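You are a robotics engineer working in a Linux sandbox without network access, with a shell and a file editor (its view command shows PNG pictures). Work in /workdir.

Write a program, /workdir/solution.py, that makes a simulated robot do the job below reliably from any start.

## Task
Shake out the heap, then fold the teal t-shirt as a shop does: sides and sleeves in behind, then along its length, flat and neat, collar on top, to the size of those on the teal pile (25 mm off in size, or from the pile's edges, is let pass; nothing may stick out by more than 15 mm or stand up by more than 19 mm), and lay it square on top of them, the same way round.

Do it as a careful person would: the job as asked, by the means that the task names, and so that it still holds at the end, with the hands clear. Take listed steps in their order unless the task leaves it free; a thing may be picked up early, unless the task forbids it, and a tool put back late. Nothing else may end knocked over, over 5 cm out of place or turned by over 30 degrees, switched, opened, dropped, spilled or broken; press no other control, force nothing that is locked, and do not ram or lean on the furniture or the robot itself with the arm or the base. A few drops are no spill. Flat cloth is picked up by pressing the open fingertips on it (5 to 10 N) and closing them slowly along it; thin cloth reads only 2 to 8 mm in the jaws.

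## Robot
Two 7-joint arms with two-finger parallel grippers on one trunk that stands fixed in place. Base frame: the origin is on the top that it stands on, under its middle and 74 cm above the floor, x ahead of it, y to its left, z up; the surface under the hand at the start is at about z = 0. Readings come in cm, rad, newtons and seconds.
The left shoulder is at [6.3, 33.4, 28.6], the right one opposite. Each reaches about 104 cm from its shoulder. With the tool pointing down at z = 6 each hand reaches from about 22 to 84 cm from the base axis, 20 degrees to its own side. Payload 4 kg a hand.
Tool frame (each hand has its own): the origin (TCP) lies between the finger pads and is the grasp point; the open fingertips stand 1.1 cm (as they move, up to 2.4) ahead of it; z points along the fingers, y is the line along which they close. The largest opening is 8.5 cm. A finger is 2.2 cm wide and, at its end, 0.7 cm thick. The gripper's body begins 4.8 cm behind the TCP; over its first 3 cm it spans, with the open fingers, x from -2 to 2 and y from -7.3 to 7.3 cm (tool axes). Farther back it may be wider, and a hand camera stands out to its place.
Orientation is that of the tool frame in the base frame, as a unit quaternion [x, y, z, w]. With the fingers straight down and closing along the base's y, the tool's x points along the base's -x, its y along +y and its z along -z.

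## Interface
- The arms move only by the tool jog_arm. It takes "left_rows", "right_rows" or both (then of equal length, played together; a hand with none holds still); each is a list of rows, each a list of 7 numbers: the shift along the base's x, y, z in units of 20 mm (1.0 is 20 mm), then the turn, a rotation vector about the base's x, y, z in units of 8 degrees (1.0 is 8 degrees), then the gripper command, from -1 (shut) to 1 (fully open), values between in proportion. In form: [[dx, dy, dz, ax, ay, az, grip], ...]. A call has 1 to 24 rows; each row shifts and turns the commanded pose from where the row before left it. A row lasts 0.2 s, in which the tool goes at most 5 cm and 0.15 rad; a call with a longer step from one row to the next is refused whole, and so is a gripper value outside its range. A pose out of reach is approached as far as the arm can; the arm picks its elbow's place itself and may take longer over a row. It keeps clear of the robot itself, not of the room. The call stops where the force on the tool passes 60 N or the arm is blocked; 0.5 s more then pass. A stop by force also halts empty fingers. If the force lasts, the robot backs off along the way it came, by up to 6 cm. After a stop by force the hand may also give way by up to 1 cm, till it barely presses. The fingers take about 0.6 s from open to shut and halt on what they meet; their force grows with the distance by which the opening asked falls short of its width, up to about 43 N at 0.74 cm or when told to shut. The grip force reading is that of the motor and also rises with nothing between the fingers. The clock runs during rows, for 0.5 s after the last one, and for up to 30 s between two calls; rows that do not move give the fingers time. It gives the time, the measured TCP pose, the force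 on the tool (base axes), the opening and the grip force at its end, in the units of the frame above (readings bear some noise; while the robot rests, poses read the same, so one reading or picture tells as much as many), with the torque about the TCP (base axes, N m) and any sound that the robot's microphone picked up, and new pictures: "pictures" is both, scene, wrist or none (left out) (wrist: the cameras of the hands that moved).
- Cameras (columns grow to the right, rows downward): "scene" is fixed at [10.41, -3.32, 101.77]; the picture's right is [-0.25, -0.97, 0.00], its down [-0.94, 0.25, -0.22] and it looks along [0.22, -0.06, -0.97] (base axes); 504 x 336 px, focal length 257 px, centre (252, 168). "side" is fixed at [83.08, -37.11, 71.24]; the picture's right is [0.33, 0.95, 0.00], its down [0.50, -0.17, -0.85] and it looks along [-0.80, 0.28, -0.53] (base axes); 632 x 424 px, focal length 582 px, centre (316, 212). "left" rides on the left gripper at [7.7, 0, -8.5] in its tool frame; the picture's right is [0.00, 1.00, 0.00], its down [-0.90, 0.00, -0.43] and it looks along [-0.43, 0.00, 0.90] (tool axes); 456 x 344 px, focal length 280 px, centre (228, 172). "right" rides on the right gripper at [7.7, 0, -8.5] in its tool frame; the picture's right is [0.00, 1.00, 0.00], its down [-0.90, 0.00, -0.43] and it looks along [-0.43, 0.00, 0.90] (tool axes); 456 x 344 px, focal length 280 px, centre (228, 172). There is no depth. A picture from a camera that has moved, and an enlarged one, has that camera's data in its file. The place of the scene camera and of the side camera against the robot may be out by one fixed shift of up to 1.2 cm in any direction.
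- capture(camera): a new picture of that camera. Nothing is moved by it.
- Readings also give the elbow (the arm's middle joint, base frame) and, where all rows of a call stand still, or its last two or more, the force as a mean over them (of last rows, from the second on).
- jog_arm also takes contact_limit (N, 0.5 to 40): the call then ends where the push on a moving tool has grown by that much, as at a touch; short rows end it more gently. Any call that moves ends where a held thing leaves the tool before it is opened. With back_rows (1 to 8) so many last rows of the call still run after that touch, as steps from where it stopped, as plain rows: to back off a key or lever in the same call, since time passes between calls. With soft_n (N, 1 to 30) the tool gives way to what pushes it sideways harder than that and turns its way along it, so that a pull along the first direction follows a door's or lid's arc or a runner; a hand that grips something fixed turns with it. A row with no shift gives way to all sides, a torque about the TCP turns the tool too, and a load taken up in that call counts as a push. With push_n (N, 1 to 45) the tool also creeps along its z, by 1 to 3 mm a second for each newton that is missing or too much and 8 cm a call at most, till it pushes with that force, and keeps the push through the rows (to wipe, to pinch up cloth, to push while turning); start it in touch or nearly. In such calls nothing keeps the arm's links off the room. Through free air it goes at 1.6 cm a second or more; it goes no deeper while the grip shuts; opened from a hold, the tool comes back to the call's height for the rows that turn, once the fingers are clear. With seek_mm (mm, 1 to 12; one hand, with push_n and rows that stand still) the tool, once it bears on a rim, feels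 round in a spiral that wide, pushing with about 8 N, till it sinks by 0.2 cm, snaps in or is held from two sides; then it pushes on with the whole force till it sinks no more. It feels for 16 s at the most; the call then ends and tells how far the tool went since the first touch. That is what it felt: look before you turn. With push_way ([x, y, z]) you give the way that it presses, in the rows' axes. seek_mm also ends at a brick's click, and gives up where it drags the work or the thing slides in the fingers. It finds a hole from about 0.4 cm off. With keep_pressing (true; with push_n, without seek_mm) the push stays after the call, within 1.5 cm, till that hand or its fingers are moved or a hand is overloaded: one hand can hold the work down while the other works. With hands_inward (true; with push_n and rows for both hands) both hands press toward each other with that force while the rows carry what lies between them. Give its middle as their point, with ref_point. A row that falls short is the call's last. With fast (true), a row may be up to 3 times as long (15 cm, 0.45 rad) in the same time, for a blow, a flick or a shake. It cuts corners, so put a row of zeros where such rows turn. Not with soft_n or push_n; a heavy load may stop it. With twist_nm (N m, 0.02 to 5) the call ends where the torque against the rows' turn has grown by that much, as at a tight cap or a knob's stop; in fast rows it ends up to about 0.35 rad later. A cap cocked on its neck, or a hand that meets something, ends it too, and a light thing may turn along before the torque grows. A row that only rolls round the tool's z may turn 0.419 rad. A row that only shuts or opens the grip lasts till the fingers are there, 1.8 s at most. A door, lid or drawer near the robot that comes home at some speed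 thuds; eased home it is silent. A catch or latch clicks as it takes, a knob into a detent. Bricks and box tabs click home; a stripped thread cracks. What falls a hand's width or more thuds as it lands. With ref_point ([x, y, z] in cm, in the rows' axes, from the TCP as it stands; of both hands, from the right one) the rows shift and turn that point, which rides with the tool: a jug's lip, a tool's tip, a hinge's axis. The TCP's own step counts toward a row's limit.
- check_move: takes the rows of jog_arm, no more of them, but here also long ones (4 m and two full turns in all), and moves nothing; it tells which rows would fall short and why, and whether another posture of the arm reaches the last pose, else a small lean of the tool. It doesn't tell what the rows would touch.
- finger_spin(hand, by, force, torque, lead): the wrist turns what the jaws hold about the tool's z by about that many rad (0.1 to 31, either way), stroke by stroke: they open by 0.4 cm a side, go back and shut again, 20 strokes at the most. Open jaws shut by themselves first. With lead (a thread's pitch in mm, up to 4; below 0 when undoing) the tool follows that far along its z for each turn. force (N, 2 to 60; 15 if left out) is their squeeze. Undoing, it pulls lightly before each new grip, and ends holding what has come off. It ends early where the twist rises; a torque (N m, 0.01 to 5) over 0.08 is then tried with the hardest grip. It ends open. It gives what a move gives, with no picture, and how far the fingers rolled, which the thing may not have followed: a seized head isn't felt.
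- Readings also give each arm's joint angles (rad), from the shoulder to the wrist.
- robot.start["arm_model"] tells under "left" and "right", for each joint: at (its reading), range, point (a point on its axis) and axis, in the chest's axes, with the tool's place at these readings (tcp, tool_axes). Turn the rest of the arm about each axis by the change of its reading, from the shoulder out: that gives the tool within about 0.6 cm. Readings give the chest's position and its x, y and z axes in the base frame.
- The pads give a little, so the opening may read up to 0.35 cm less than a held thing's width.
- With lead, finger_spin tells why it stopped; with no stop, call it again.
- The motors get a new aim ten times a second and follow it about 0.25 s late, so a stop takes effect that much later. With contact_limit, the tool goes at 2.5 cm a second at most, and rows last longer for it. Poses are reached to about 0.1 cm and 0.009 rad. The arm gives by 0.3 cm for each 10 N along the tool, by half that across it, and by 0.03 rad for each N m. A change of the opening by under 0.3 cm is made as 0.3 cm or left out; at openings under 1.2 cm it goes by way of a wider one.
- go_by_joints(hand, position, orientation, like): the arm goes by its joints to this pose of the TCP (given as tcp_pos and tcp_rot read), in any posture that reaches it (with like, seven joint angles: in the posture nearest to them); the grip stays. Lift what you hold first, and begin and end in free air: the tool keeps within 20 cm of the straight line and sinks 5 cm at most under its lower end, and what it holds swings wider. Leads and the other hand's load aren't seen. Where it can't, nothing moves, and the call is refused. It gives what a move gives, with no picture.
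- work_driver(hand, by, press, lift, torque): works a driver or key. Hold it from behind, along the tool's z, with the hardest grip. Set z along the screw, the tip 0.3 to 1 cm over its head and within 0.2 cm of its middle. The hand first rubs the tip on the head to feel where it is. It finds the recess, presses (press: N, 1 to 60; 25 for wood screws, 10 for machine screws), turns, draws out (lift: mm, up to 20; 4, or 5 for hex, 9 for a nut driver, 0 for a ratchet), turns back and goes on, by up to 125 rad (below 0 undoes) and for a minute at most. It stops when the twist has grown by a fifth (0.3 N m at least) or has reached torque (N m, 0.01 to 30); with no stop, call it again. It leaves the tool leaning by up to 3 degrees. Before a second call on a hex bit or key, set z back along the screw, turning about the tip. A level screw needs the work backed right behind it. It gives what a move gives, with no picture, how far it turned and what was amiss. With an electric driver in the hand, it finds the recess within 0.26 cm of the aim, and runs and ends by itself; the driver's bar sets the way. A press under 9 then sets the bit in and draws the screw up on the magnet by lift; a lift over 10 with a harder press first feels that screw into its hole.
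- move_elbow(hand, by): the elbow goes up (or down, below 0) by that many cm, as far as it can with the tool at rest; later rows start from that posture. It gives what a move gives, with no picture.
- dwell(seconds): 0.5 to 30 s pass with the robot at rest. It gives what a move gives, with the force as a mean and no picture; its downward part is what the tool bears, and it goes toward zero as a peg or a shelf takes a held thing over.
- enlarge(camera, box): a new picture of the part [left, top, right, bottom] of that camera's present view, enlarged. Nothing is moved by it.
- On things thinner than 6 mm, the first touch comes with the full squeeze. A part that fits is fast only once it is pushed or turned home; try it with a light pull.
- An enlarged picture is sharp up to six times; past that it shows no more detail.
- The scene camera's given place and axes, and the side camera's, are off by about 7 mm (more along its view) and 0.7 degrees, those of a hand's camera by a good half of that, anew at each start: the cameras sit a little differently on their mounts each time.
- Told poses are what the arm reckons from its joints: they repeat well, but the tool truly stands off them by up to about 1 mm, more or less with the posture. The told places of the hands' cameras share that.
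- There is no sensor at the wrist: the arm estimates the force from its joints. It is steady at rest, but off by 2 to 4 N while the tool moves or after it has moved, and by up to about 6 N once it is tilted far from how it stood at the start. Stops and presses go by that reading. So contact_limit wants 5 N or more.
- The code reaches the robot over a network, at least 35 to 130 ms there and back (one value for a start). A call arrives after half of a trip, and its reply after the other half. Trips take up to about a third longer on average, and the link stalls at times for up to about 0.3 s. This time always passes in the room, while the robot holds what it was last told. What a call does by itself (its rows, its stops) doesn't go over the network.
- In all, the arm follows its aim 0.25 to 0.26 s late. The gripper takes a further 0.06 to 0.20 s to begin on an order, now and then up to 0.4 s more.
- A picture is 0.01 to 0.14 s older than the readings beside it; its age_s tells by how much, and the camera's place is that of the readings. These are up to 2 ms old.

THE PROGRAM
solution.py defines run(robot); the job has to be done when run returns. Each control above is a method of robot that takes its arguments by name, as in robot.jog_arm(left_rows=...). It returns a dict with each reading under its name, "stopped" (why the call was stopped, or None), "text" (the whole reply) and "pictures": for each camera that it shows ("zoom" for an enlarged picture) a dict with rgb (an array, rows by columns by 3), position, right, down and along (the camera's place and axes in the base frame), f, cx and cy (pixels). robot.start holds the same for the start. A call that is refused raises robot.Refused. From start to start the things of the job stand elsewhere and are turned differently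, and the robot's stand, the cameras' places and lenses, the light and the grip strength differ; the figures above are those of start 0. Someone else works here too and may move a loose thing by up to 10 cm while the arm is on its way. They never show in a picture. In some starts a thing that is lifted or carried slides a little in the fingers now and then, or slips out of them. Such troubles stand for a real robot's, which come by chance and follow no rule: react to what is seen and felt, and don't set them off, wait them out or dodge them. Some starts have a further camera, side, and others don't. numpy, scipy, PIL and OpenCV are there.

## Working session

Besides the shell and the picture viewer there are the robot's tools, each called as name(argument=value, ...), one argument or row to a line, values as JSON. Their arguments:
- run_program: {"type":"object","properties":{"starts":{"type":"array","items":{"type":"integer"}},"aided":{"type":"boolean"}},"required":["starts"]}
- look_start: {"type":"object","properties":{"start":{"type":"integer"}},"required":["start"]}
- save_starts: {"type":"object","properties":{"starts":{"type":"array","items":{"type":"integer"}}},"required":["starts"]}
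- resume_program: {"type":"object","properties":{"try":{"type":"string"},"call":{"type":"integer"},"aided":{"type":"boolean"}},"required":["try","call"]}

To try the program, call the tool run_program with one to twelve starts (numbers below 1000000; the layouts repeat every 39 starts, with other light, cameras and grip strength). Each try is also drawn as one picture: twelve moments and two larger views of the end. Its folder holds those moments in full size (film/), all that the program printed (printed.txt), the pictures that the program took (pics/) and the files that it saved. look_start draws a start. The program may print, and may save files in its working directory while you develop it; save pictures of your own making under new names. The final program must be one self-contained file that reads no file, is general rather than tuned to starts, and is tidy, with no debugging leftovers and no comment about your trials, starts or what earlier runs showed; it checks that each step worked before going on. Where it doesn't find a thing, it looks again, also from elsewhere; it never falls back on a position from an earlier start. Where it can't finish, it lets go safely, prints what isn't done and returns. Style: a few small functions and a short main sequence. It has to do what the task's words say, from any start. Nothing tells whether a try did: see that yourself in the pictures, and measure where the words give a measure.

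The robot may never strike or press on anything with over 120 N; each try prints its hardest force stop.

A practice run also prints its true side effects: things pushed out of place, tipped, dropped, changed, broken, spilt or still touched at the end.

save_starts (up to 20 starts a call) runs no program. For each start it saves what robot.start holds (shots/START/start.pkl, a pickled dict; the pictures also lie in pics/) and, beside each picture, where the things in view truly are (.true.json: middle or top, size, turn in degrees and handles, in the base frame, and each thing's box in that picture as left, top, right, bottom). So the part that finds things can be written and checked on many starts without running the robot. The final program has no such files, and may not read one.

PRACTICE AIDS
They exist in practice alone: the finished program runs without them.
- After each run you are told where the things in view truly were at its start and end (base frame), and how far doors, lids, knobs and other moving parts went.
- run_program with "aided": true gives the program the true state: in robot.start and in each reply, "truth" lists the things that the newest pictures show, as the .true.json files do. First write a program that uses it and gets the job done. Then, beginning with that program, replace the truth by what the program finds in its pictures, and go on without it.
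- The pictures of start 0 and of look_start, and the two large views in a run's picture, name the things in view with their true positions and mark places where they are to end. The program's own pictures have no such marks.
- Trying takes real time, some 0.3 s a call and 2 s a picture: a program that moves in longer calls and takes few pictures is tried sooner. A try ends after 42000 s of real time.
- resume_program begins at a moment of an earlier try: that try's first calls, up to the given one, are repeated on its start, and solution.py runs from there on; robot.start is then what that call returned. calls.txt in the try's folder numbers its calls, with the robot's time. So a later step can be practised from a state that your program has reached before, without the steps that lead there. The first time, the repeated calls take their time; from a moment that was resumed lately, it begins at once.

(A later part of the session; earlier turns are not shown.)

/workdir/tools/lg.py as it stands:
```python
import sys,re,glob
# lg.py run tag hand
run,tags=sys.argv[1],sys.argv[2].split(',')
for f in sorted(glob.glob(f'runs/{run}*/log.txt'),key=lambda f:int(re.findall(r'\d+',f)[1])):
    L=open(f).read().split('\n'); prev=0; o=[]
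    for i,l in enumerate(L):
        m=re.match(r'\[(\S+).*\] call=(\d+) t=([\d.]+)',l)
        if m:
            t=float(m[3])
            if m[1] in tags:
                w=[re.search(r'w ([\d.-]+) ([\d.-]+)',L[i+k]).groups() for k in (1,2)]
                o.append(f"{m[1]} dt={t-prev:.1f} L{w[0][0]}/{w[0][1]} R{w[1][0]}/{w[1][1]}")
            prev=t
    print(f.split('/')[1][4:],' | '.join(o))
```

```bash
cd /workdir; grep -h "!!\|refused" runs/007*/log.txt | cut -c1-170 | sed 's/call [0-9]*//' | sort | uniq -c | sort -rn | head -20; python tools/lg.py 007 shut,got; grep "^dist\|^xf\|^u0" runs/007*/log.txt | sed 's/runs.007_//;s/.log.txt//' | cut -c1-40 | tr '\n' ';'; grep -h "^\[end\]" runs/007*/log.txt; python tools/pk.py view/a.png 4 0.9 ortho 'runs/007*/*flat1_right.pkl' ; python tools/pk.py view/b.png 4 0.9 ortho 'runs/007*/*flat2_right.pkl'; python tools/pk.py view/c.png 4 0.9 ortho 'runs/007*/*strip_right.pkl'
```

```text
      4   !!  stopped in row 7 (right hand): the force on the tool changed by as much as was asked; the commanded pose now lies on the row's line, as far along as the tool
      3   !!  stopped in row 15 (right hand): the arm was blocked (upper arm on something outside); the commanded pose is now the measured one
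      1   !!  stopped in row 9 (right hand): the force on the tool changed by as much as was asked; the commanded pose now lies on the row's line, as far along as the tool
      1   !!  stopped in row 8 (right hand): the force on the tool changed by as much as was asked; the commanded pose now lies on the row's line, as far along as the tool
      1   !!  stopped in row 5 (right hand): the force on the tool changed by as much as was asked; the commanded pose now lies on the row's line, as far along as the tool
      1   !!  stopped in row 4 (right hand): the held thing left the tool; the commanded pose is now the measured one
      1   !!  stopped in row 3 (right hand): the held thing left the tool; the commanded pose is now the measured one
      1   !!  stopped in row 11 (right hand): the held thing left the tool; the commanded pose is now the measured one
      1   !!  stopped in row 1 (left hand): the arm was blocked (hand on the other arm); the commanded pose is now the measured one
start0 shut dt=3.1 L0.32/42.4 R8.52/0.0 | got dt=24.7 L0.32/42.7 R0.28/42.3 | shut dt=3.7 L0.32/42.6 R0.28/42.3 | shut dt=8.3 L0.76/4.9 R0.32/41.8 | shut dt=3.2 L0.0/35.0 R0.24/42.6
start1 shut dt=7.9 L0.56/4.2 R8.52/0.1 | got dt=19.8 L0.32/23.0 R0.36/23.0 | shut dt=7.6 L0.56/4.0 R0.36/22.7 | shut dt=8.4 L0.59/4.1 R0.77/2.5 | shut dt=3.4 L0.0/18.6 R0.0/18.3 | shut dt=3.7 L0.0/16.9 R0.0/18.2
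start3 shut dt=8.5 L0.68/3.9 R8.53/0.1 | got dt=20.2 L0.36/24.5 R0.24/22.7 | shut dt=3.4 L0.2/21.4 R0.24/22.2 | shut dt=3.9 L0.4/21.5 R0.32/20.2 | shut dt=8.9 L0.0/3.1 R0.72/2.1
start5 shut dt=4.0 L0.28/39.6 R8.52/0.1 | got dt=29.8 L0.28/38.8 R0.28/44.5 | shut dt=3.5 L0.28/32.1 R0.24/44.5 | shut dt=6.0 L0.28/38.5 R0.32/43.7 | shut dt=4.3 L0.32/45.0 R0.36/44.3 | shut dt=13.0 L0.32/44.2 R0.12/17.2
start6 shut dt=2.8 L0.35/35.2 R8.5/0.0 | got dt=15.7 L0.32/35.0 R0.28/30.2 | shut dt=3.7 L0.32/24.3 R0.24/29.7 | shut dt=4.2 L0.24/34.5 R0.28/33.5 | shut dt=4.8 L0.21/30.0 R0.35/34.6
start7 shut dt=8.0 L0.77/3.5 R8.52/0.1 | got dt=29.3 L0.31/30.6 R0.31/30.6 | shut dt=4.0 L0.29/31.2 R0.31/30.2 | shut dt=8.4 L0.67/5.0 R0.67/5.3 | shut dt=4.0 L0.31/30.0 R0.31/25.4 | shut dt=8.6 L8.52/0.0 R0.65/4.1 | shut dt=9.8 L0.89/9.1 R0.0/24.6
start9 shut dt=3.8 L0.32/37.3 R8.53/0.1 | got dt=33.8 L0.32/35.7 R0.32/37.8 | shut dt=8.4 L0.76/4.4 R0.32/38.0 | shut dt=8.5 L0.76/5.2 R0.32/37.7 | shut dt=9.6 L0.0/9.7 R0.72/4.7
start12 shut dt=3.6 L0.36/31.7 R8.52/0.0 | got dt=25.3 L0.33/31.0 R0.29/36.0 | shut dt=8.3 L0.52/4.0 R0.29/35.6 | shut dt=8.7 L0.29/35.3 R0.64/3.9 | shut dt=5.4 L0.33/31.2 R0.36/36.1 | shut dt=5.4 L0.23/36.1 R0.29/35.7
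start16 shut dt=7.6 L0.67/3.1 R8.53/0.1 | got dt=29.4 L0.36/25.7 R0.36/25.9 | shut dt=3.8 L0.4/22.1 R0.32/25.9 | shut dt=7.6 L0.76/2.8 R0.57/3.6 | shut dt=4.6 L8.53/0.0 R0.36/25.3 | shut dt=9.0 L0.0/18.3 R0.67/6.1
start23 shut dt=5.4 L0.32/26.5 R8.52/0.0 | got dt=24.7 L0.32/26.2 R0.28/26.1 | shut dt=8.3 L0.72/3.1 R0.28/25.3 | shut dt=8.9 L0.76/3.0 R0.36/21.9 | shut dt=8.5 L0.2/14.7 R0.76/3.3
start28 shut dt=8.3 L0.76/4.0 R8.51/0.0 | got dt=30.0 L0.32/31.6 R0.32/28.4 | shut dt=8.0 L0.76/3.7 R0.32/28.5 | shut dt=3.4 L0.21/32.1 R0.25/21.5 | shut dt=9.1 L0.0/24.8 R0.84/5.7
start34 shut dt=8.0 L0.67/3.7 R8.51/0.1 | got dt=29.5 L0.33/32.6 R0.3/28.9 | shut dt=3.6 L0.37/26.4 R0.3/28.9 | shut dt=8.2 L0.81/3.5 R0.63/4.8 | shut dt=4.0 L0.37/33.7 R0.33/30.4 | shut dt=8.8 L8.51/0.0 R0.7/5.4 | shut dt=4.8 L0.22/25.8 R0.0/26.6
start0:dist 60.97416338089437 58.0193933;start0:xf 16.0;start1:dist 59.121896958741104 58.019393;start12:dist 59.25031983036041 58.019393;start16:dist 63.599268077549446 61.00073;start16:u0 31.539267592699968;start23:xf 15.200000000000003;start28:dist 59.47281227586265 58.019393;start28:xf 16.0;start3:dist 65.84336564909178 61.0007377;start34:u0 28.795224770626103;start6:dist 59.304316031803275 58.019393;start6:xf 8.200000000000003;start7:dist 57.92244297334152 58.0193933;start7:u0 27.529258955456612;[end] call=85 t=189.8 real=2767
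[end] call=96 t=214.4 real=2563
[end] call=95 t=233.1 real=3127
[end] call=86 t=211.7 real=3139
[end] call=86 t=210.8 real=3021
[end] call=83 t=212.3 real=3076
[end] call=79 t=192.2 real=2963
[end] call=102 t=253.2 real=3329
[end] call=93 t=240.3 real=3306
[end] call=83 t=180.9 real=2823
[end] call=102 t=269.5 real=3524
[end] call=78 t=204.8 real=3061
```

View /workdir/view/a.png

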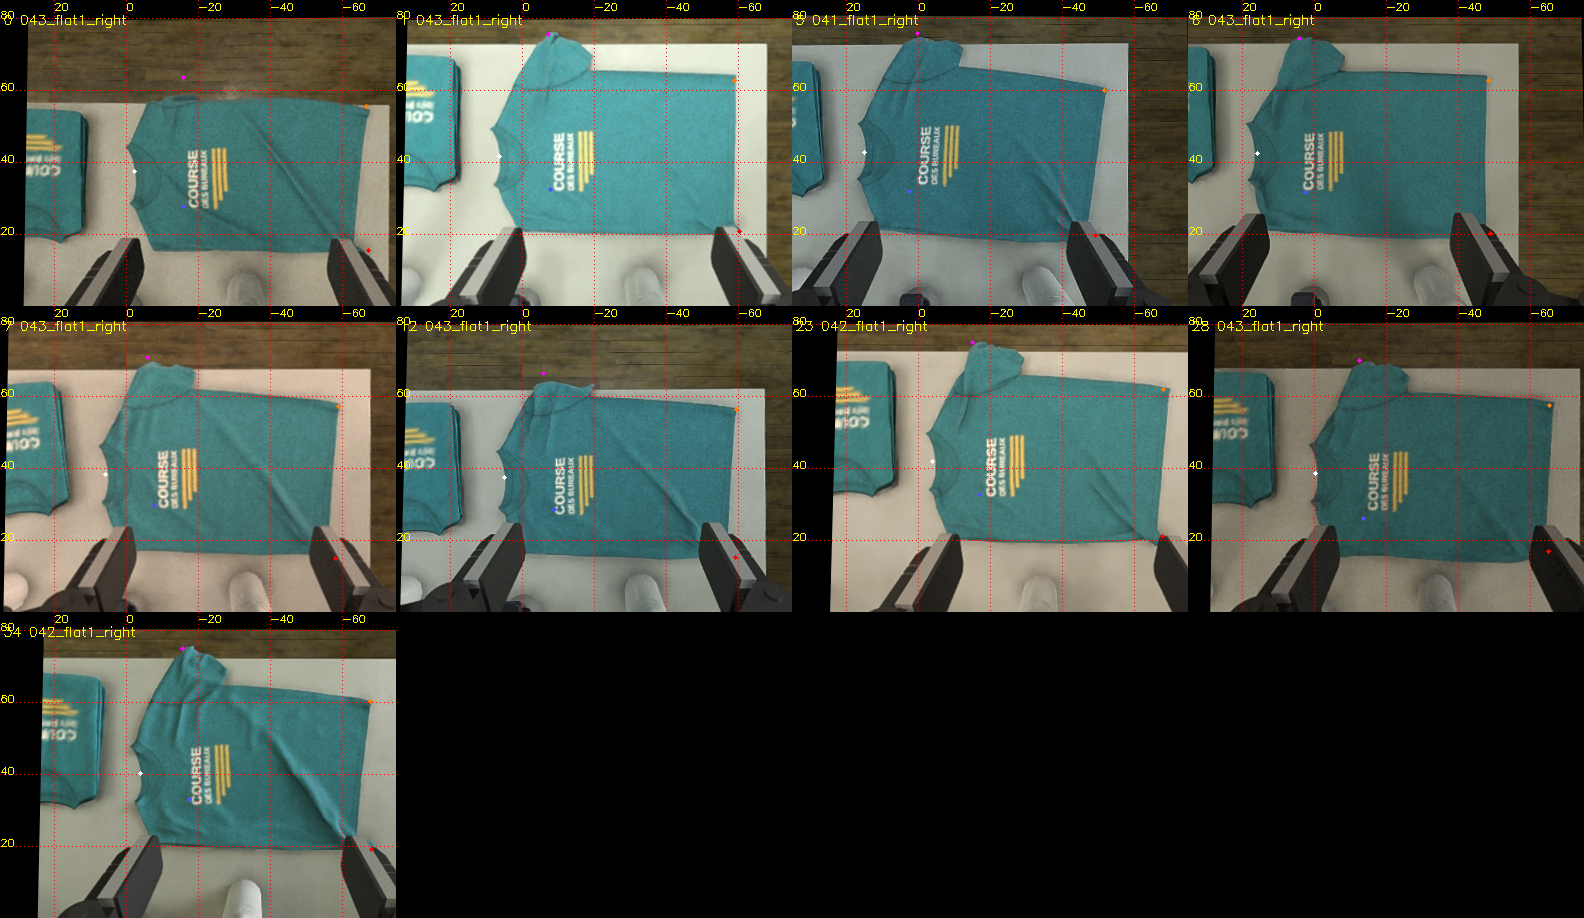

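View /workdir/view/b.png

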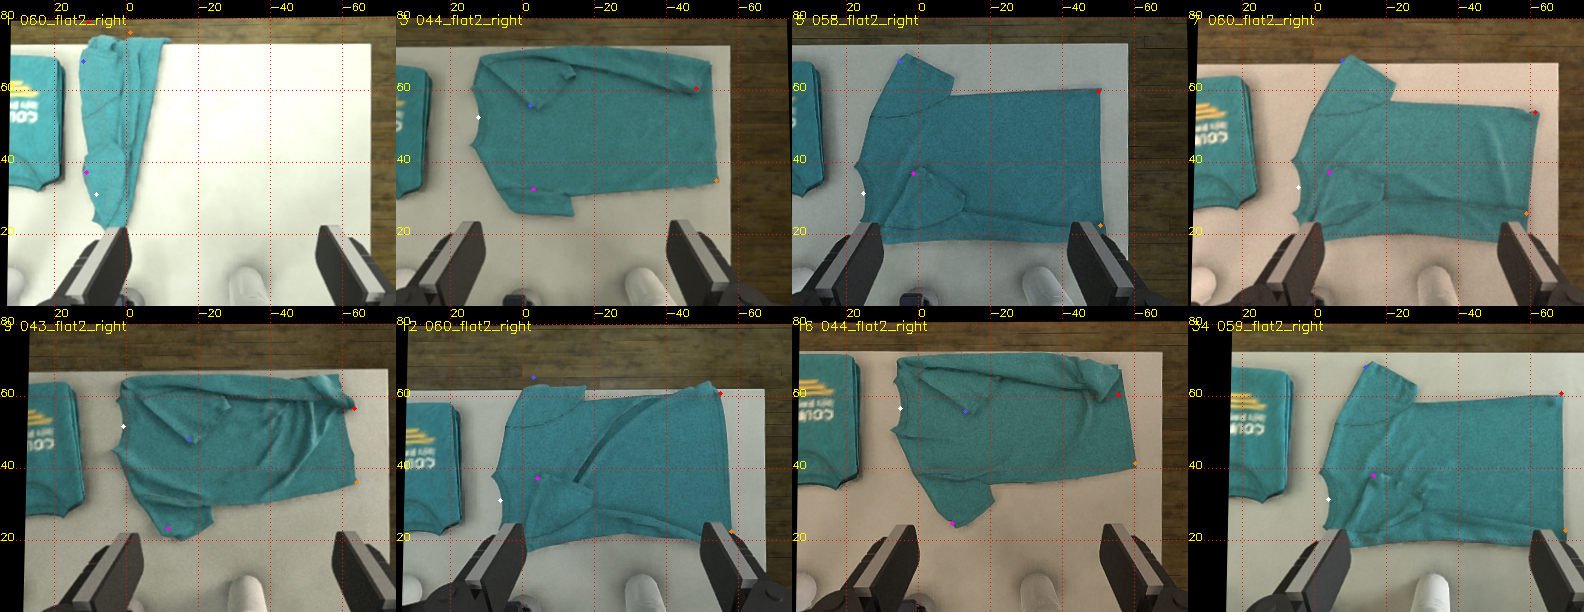

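View /workdir/view/c.png

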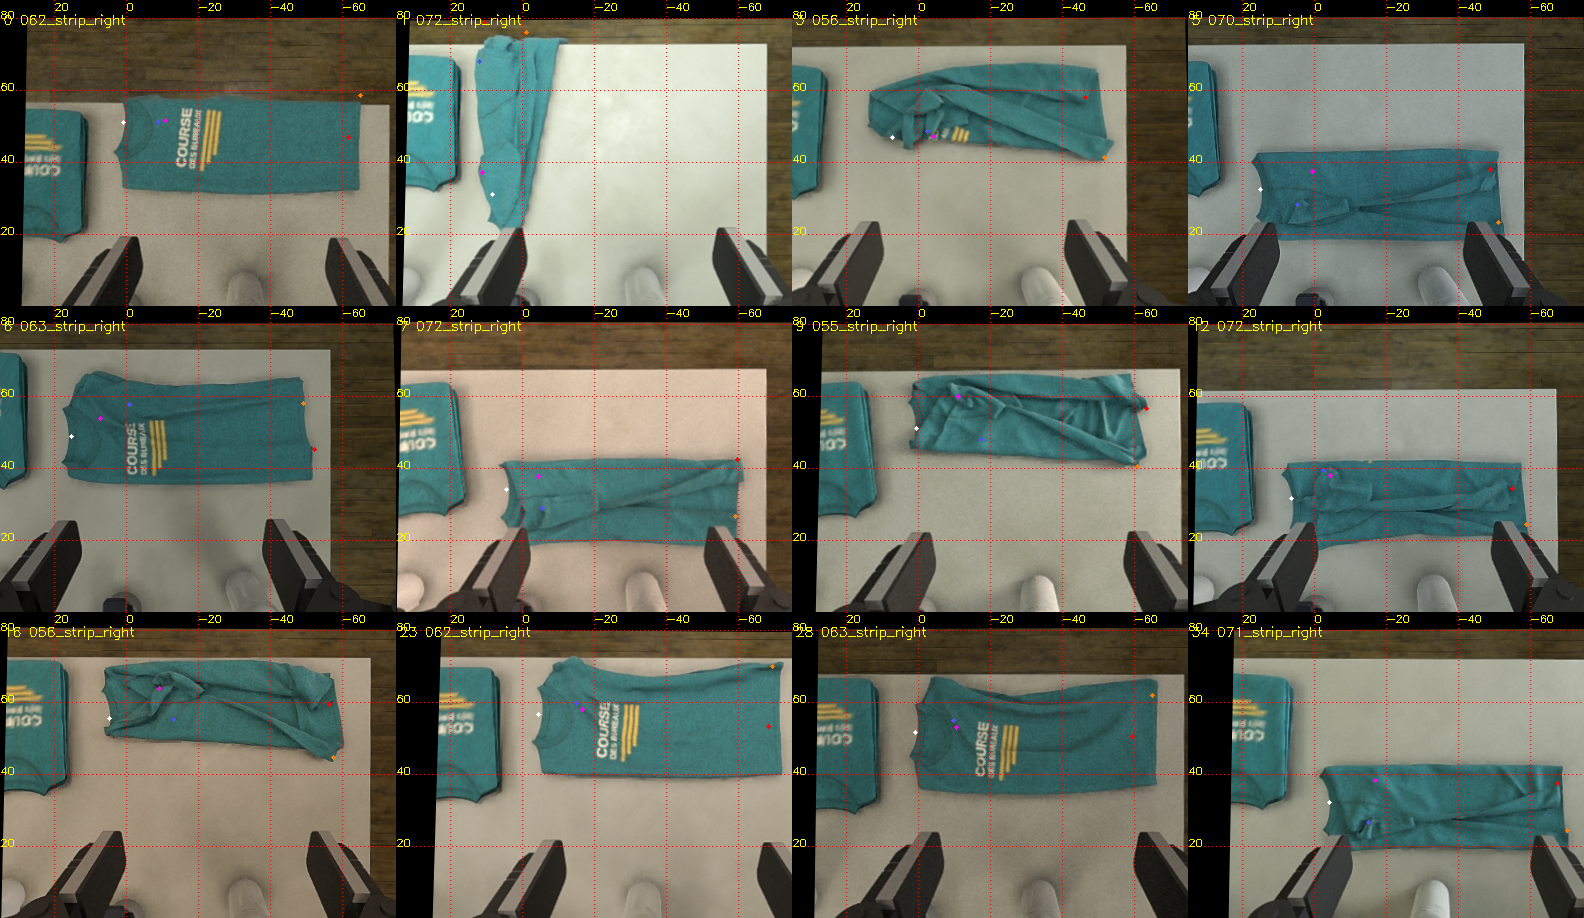

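```bash
cd /workdir; python tools/pk.py view/a.png 4 0.85 raw 'runs/007*/*end_left.pkl' ; python tools/pk.py view/b.png 4 0.85 raw 'runs/007*/*_over_side.pkl'; grep -h -B1 -A0 "held thing\|blocked" runs/007*/log.txt | grep -v "^--" | cut -c1-100 | head -0; for s in 0 1 3 5 6 7 9 12 16 23 28 34; do echo "== $s"; grep -A1 "held thing\|blocked" runs/007_start$s/log.txt | grep -v "^ *[lr] \[" | cut -c1-90; done | grep -v "^--"
```

```text
== 0
== 1
  !! call 49 stopped in row 4 (right hand): the held thing left the tool; the commanded po
[s2] call=52 t=138.7 real=2307
  !! call 66 stopped in row 1 (left hand): the arm was blocked (hand on the other arm); th
[fold2] call=68 t=167.8 real=2518 STOP stopped in row 1 (left hand): the arm was blocked (
== 3
  !! call 80 stopped in row 15 (right hand): the arm was blocked (upper arm on something o
[endside] call=81 t=196.3 real=2966 STOP stopped in row 15 (right hand): the arm was block
== 5
  !! call 76 stopped in row 11 (right hand): the held thing left the tool; the commanded p
[up] call=78 t=217.8 real=3095 STOP stopped in row 11 (right hand): the held thing left th
== 6
== 7
== 9
  !! call 79 stopped in row 15 (right hand): the arm was blocked (upper arm on something o
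[endside] call=80 t=209.8 real=3065 STOP stopped in row 15 (right hand): the arm was block
== 12
== 16
== 23
  !! call 68 stopped in row 3 (right hand): the held thing left the tool; the commanded po
[up] call=70 t=185.2 real=2711 STOP stopped in row 3 (right hand): the held thing left the
== 28
== 34
  !! call 103 stopped in row 15 (right hand): the arm was blocked (upper arm on something 
[endside] call=104 t=258.0 real=3332 STOP stopped in row 15 (right hand): the arm was bloc
```

View /workdir/view/a.png

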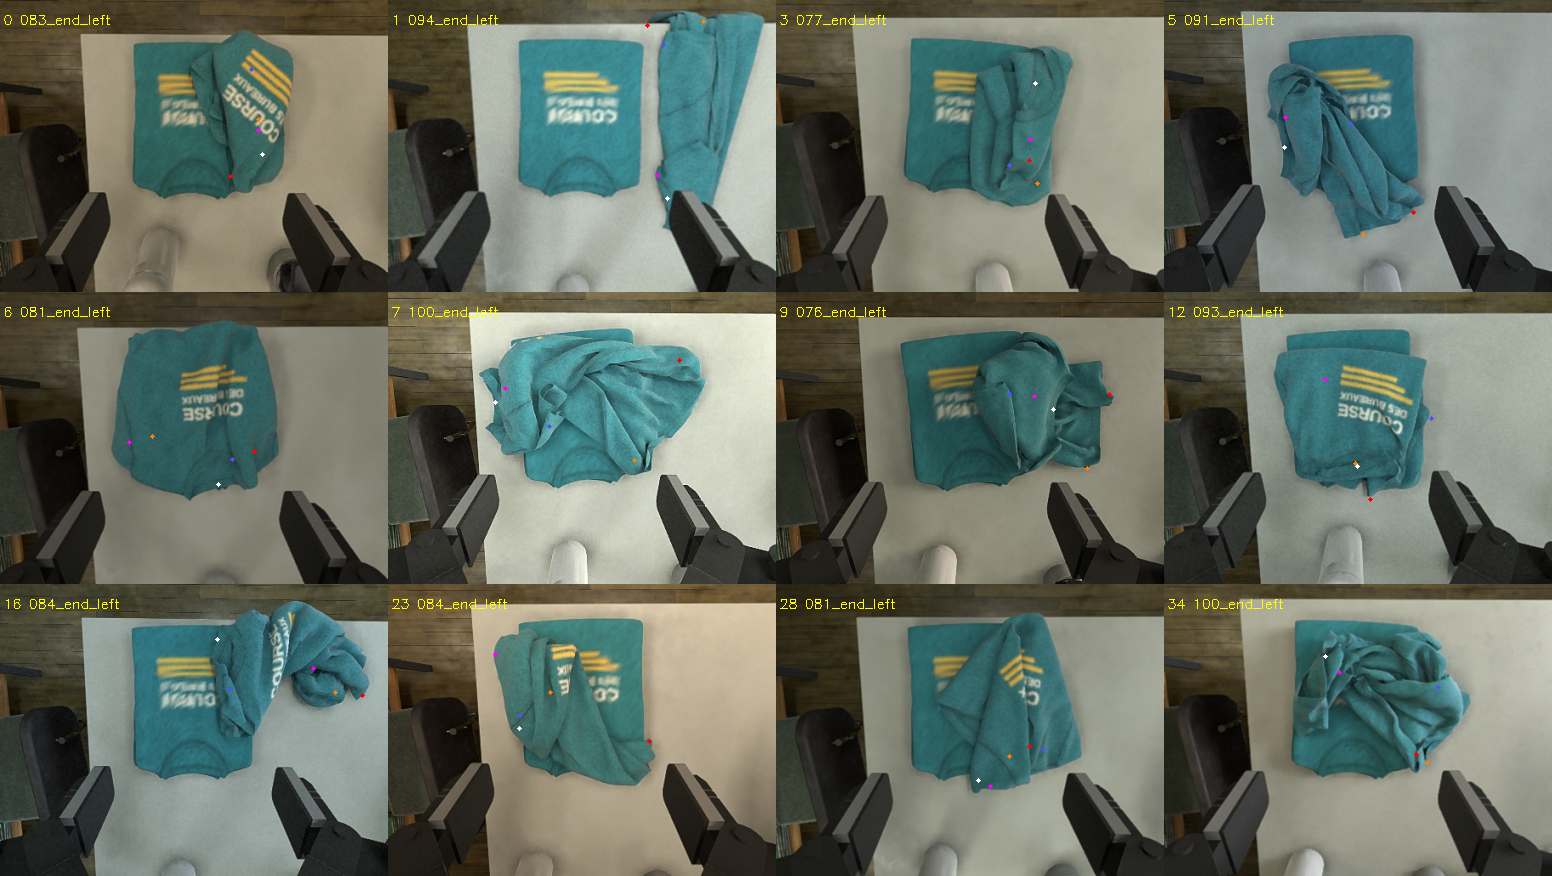

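View /workdir/view/b.png

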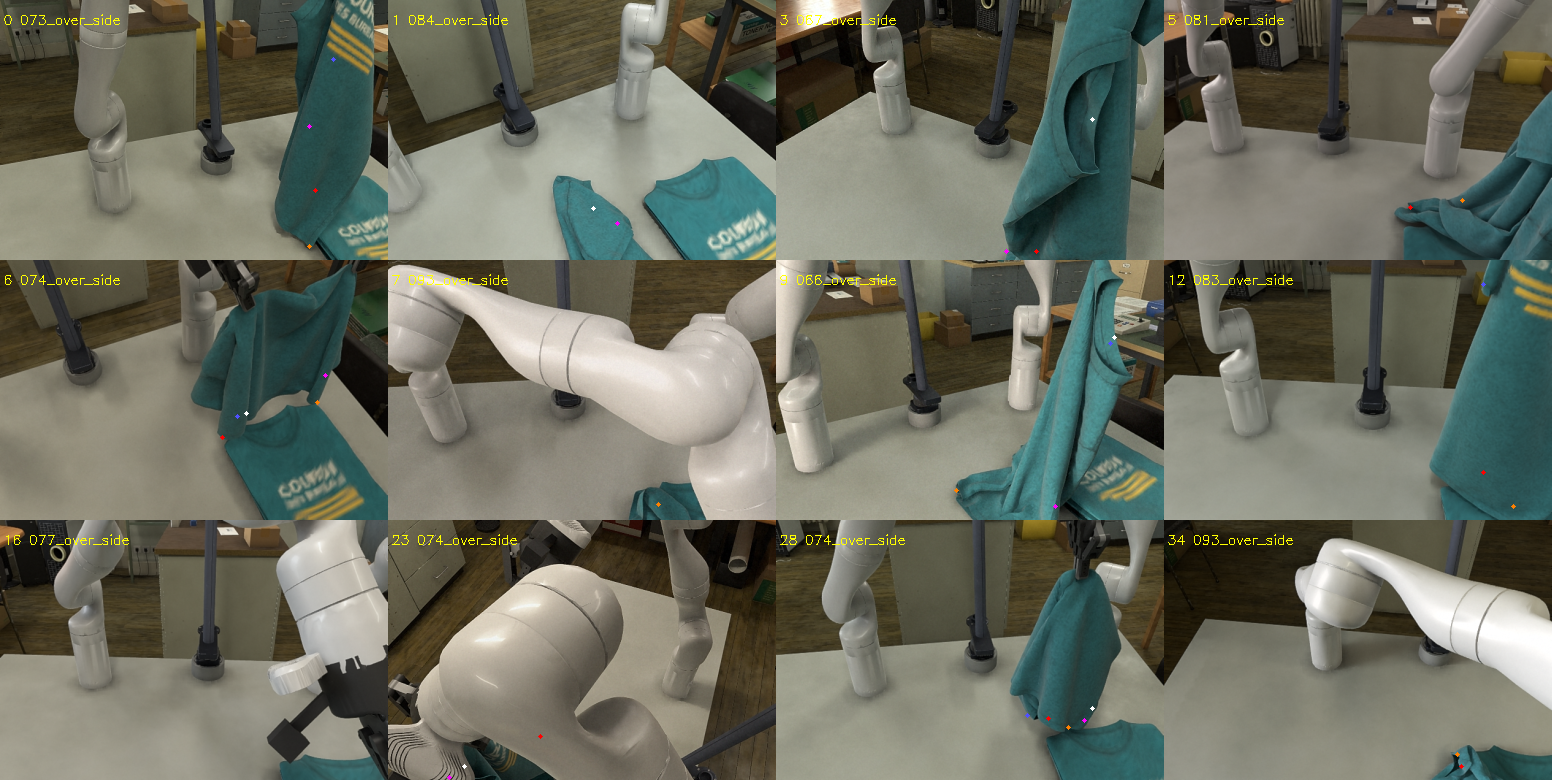

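```bash
cd /workdir; python tools/pk.py view/a.png 3 1.15 raw 'runs/007_start12/*fold2_side.pkl' 'runs/007_start12/*up_s*.pkl' 'runs/007_start12/*over_s*.pkl' 'runs/007_start12/*hem_s*.pkl' 'runs/007_start12/*put_side.pkl' 'runs/007_start12/*end_side.pkl' 'runs/007_start12/*endside*.pkl' 'runs/007_start6/*endside*.pkl' 'runs/007_start34/*packet_right.pkl' ; for s in 12 34 6; do echo $s; grep -A4 "^\[\(flat1\|flat2\|strip\|packet\|up\|over\|hem\|put\|end\|lay2\|fold2\)\]" runs/007_start$s/log.txt | grep "^\[\|  T" | paste - - | sed 's/call=.*T//; s/{}//' | cut -c1-200; done
```

```text
12
[flat1]  [[15.2, -59.2, 0.2], [56.3, -59.6, 1.5], [66.2, -6.0, -5.7], [28.5, -8.9, 0.1]] neck [37.4, 5.0, 0.2] open 0.8 top 3.0 
[near] call=47 t=133.9 real=2088	[lay2] call=56 t=155.2 real=2403
    T [[60.8, -55.2, 0.4], [22.1, -58.0, 0.6], [37.2, -4.4, 1.0], [64.8, -3.4, -4.0]] neck [30.7, 5.8, 0.2] open 0.76 top 3.3 	[flat2] call=62 t=164.5 real=2441
    T [[60.8, -55.2, 0.4], [22.4, -58.1, 0.7], [37.2, -4.4, 1.0], [65.2, -3.3, -3.9]] neck [30.9, 6.0, 0.2] open 0.76 top 3.0 	[near] call=64 t=171.0 real=2450
[fold2]  [[33.8, -55.9, 2.0], [24.2, -58.9, 0.8], [37.9, -4.5, 0.6], [38.3, -2.0, 1.9]] neck [31.4, 6.3, 0.2] open 0.42 top 3.9 
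[strip]  [[34.4, -55.2, 1.9], [24.2, -58.9, 0.8], [38.0, -4.5, 0.6], [39.4, -2.7, 1.8]] neck [31.4, 6.3, 0.2] open 0.42 top 4.0 
[near] call=76 t=195.8 real=2686	[up] call=80 t=206.3 real=2847
    T [[38.6, -3.8, 6.1], [39.9, 4.3, 2.0], [40.0, 7.4, 43.4], [44.1, -13.6, 47.9]] neck [44.6, 0.5, 65.6] open 0.09 top 70.1 	[over] call=83 t=210.2 real=2886
    T [[22.4, 25.5, 6.6], [29.0, 30.6, 4.1], [25.6, 38.3, 42.7], [27.1, 16.3, 48.6]] neck [28.8, 30.2, 65.8] open 0.1 top 70.8 	[hem] call=86 t=214.5 real=2935
    T [[20.5, 27.3, 3.5], [29.0, 30.6, 4.1], [54.7, 37.8, 11.8], [57.3, 16.1, 16.9]] neck [63.7, 31.8, 32.5] open 0.33 top 38.1 	[put] call=89 t=218.6 real=3003
    T [[20.1, 26.3, 4.3], [29.0, 30.6, 4.1], [47.8, 37.0, 5.3], [39.5, 13.6, 5.6]] neck [29.5, 30.1, 6.9] open 0.28 top 8.9 	[end] call=95 t=233.1 real=3127
    T [[20.1, 27.1, 4.1], [29.0, 30.6, 4.1], [47.9, 37.1, 5.1], [39.4, 13.7, 5.0]] neck [28.5, 30.1, 5.4] open 0.28 top 10.5 	[endside] call=97 t=236.9 real=3130
34
[flat1]  [[19.1, -68.2, 0.2], [60.1, -67.8, 1.2], [75.0, -15.8, 0.3], [32.9, -17.7, 0.1]] neck [40.2, -3.9, 0.2] open 0.82 top 3.1 
[near] call=46 t=135.6 real=2157	[lay2] call=55 t=157.5 real=2513
    T [[60.6, -68.8, 0.2], [21.3, -69.5, 2.1], [37.8, -16.6, 1.6], [67.8, -14.2, 1.1]] neck [31.1, -4.1, 0.2] open 0.79 top 2.7 	[flat2] call=61 t=168.3 real=2567
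    T [[60.6, -68.8, 0.2], [22.7, -69.8, 1.6], [37.8, -16.6, 1.6], [67.8, -14.2, 1.1]] neck [31.3, -4.0, 0.2] open 0.79 top 2.6 	[near] call=63 t=175.8 real=2584
[fold2]  [[36.6, -68.8, 2.6], [24.3, -70.3, 1.6], [38.1, -17.1, 1.7], [26.8, -15.5, 1.2]] neck [32.3, -4.2, 0.2] open 0.45 top 3.4 
[strip]  [[37.5, -67.6, 1.7], [24.3, -70.3, 1.6], [38.1, -17.1, 1.7], [26.6, -15.2, 2.9]] neck [32.2, -4.2, 0.2] open 0.45 top 3.9 
[near] call=75 t=199.2 real=2790	[packet] call=84 t=223.5 real=3093
    T [[35.6, -8.1, 1.1], [28.8, -47.7, 3.5], [38.0, -17.0, 1.6], [26.3, -14.8, 2.7]] neck [32.1, -4.2, 0.2] open 0.27 top 6.0 	[up] call=90 t=237.6 real=3204
    T [[23.5, -6.6, 0.2], [20.1, -24.6, 2.5], [36.5, -10.2, 18.6], [40.6, -9.6, 0.2]] neck [39.4, -1.9, 18.3] open 0.15 top 36.6 	[over] call=93 t=241.3 real=3241
    T [[37.0, 5.2, 0.9], [35.9, 3.5, 4.5], [71.5, 19.2, 18.0], [53.4, 0.4, 0.1]] neck [70.9, 23.9, 14.8] open 0.22 top 32.7 	[put] call=96 t=244.9 real=3281
    T [[37.0, 5.3, 0.8], [36.0, 3.5, 4.3], [55.2, 23.2, 10.3], [53.4, 0.4, 0.1]] neck [57.1, 25.5, 11.6] open 0.22 top 13.9 	[end] call=102 t=253.2 real=3329
    T [[37.0, 5.3, 0.8], [36.0, 3.4, 4.2], [55.9, 23.3, 10.2], [53.4, 0.4, 0.1]] neck [58.7, 25.8, 11.5] open 0.22 top 13.4 	
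6
[flat1]  [[20.2, -49.0, 0.2], [62.6, -48.6, 1.3], [74.2, 4.0, -1.1], [31.6, 2.3, 0.1]] neck [42.5, 15.7, 0.2] open 0.85 top 3.2 
[near] call=47 t=109.7 real=1852	[lay2] call=56 t=127.3 real=2123
    T [[43.7, -52.4, 1.4], [29.1, -49.3, 17.9], [31.9, 6.8, 8.4], [57.4, -1.0, 1.2]] neck [30.0, 14.6, 12.0] open 0.46 top 27.1 	[fold2] call=59 t=132.1 real=2201
    T [[45.3, -52.4, 1.0], [58.0, -49.3, 0.2], [54.0, 6.9, 0.8], [57.6, -0.9, 0.9]] neck [48.9, 14.9, 0.2] open 0.53 top 3.5 	[strip] call=65 t=146.1 real=2319
    T [[45.2, -52.3, 1.2], [58.0, -49.2, 0.2], [53.8, 7.0, 0.7], [57.6, -0.9, 0.9]] neck [48.7, 15.1, 0.2] open 0.54 top 3.5 	[near] call=67 t=154.4 real=2336
[up]  [[33.1, -15.2, 9.0], [55.0, -0.1, 11.0], [53.5, 3.9, 13.9], [36.8, -9.8, 11.0]] neck [38.3, -6.4, 5.6] open 0.11 top 42.8 
[over]  [[38.3, 24.5, 9.7], [40.4, 48.1, 12.7], [36.0, 52.7, 15.5], [35.4, 29.8, 11.3]] neck [33.8, 33.7, 7.4] open 0.11 top 44.6 
[put]  [[43.4, 25.0, 3.5], [47.0, 48.8, 4.1], [45.6, 54.1, 3.4], [41.7, 30.1, 4.0]] neck [35.7, 33.4, 4.1] open 0.35 top 8.9 
[end]  [[43.4, 25.0, 3.5], [47.0, 48.8, 4.1], [45.6, 54.1, 3.4], [41.7, 30.1, 4.0]] neck [35.7, 33.4, 4.1] open 0.35 top 8.8 
[endside] call=85 t=185.6 real=2826	
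```

View /workdir/view/a.png

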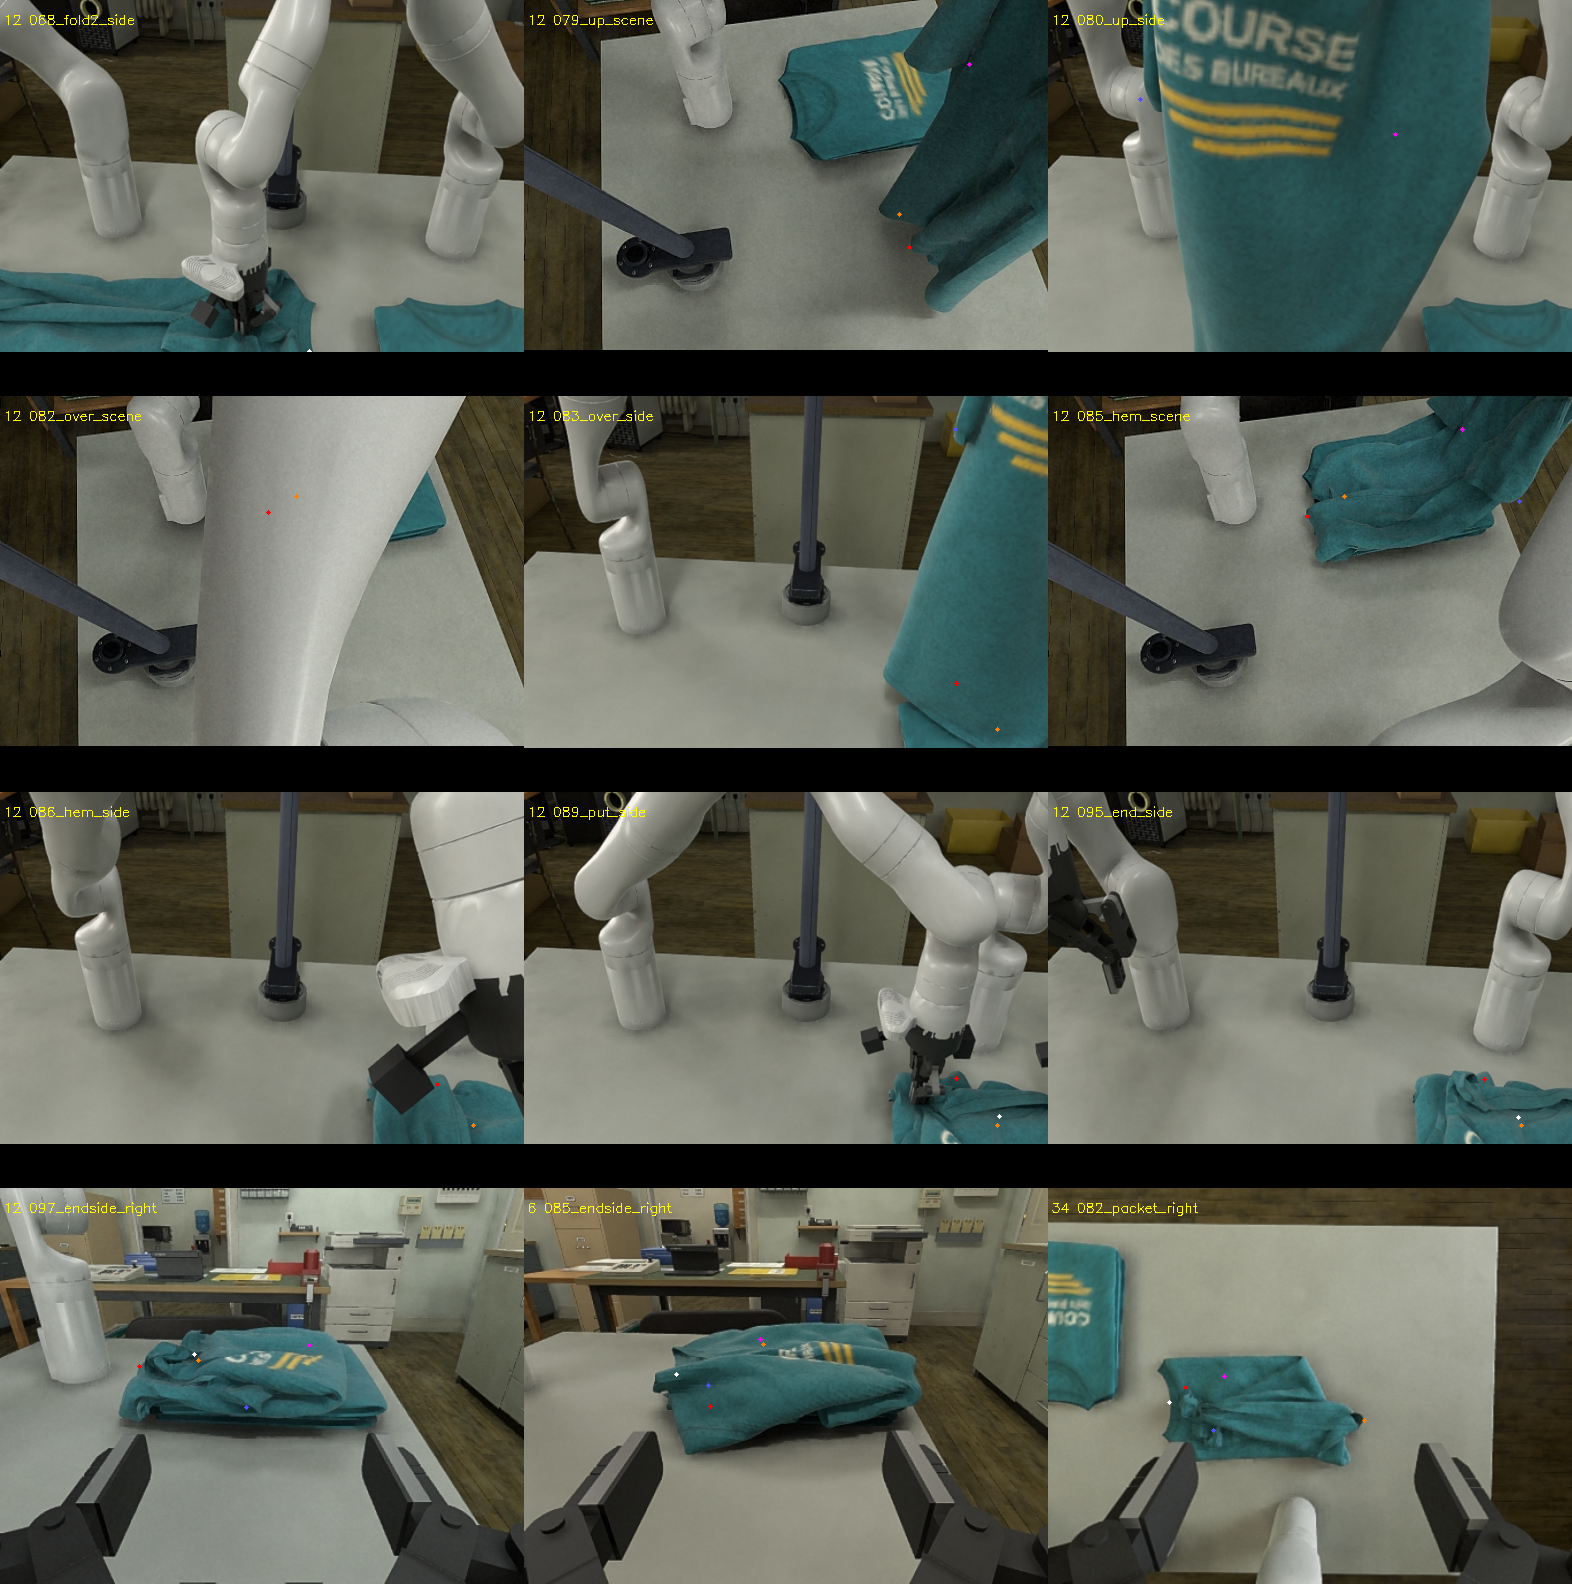

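```bash
cd /workdir; python tools/pk.py view/a.png 6 0.58 raw 'runs/007*/*heap_left.pkl' 'runs/007*/*see_left.pkl'; python tools/pk.py view/b.png 6 0.58 raw 'runs/007*/*hang_right.pkl' 'runs/007*/*pre_right.pkl'
```

```text
(no output)
```

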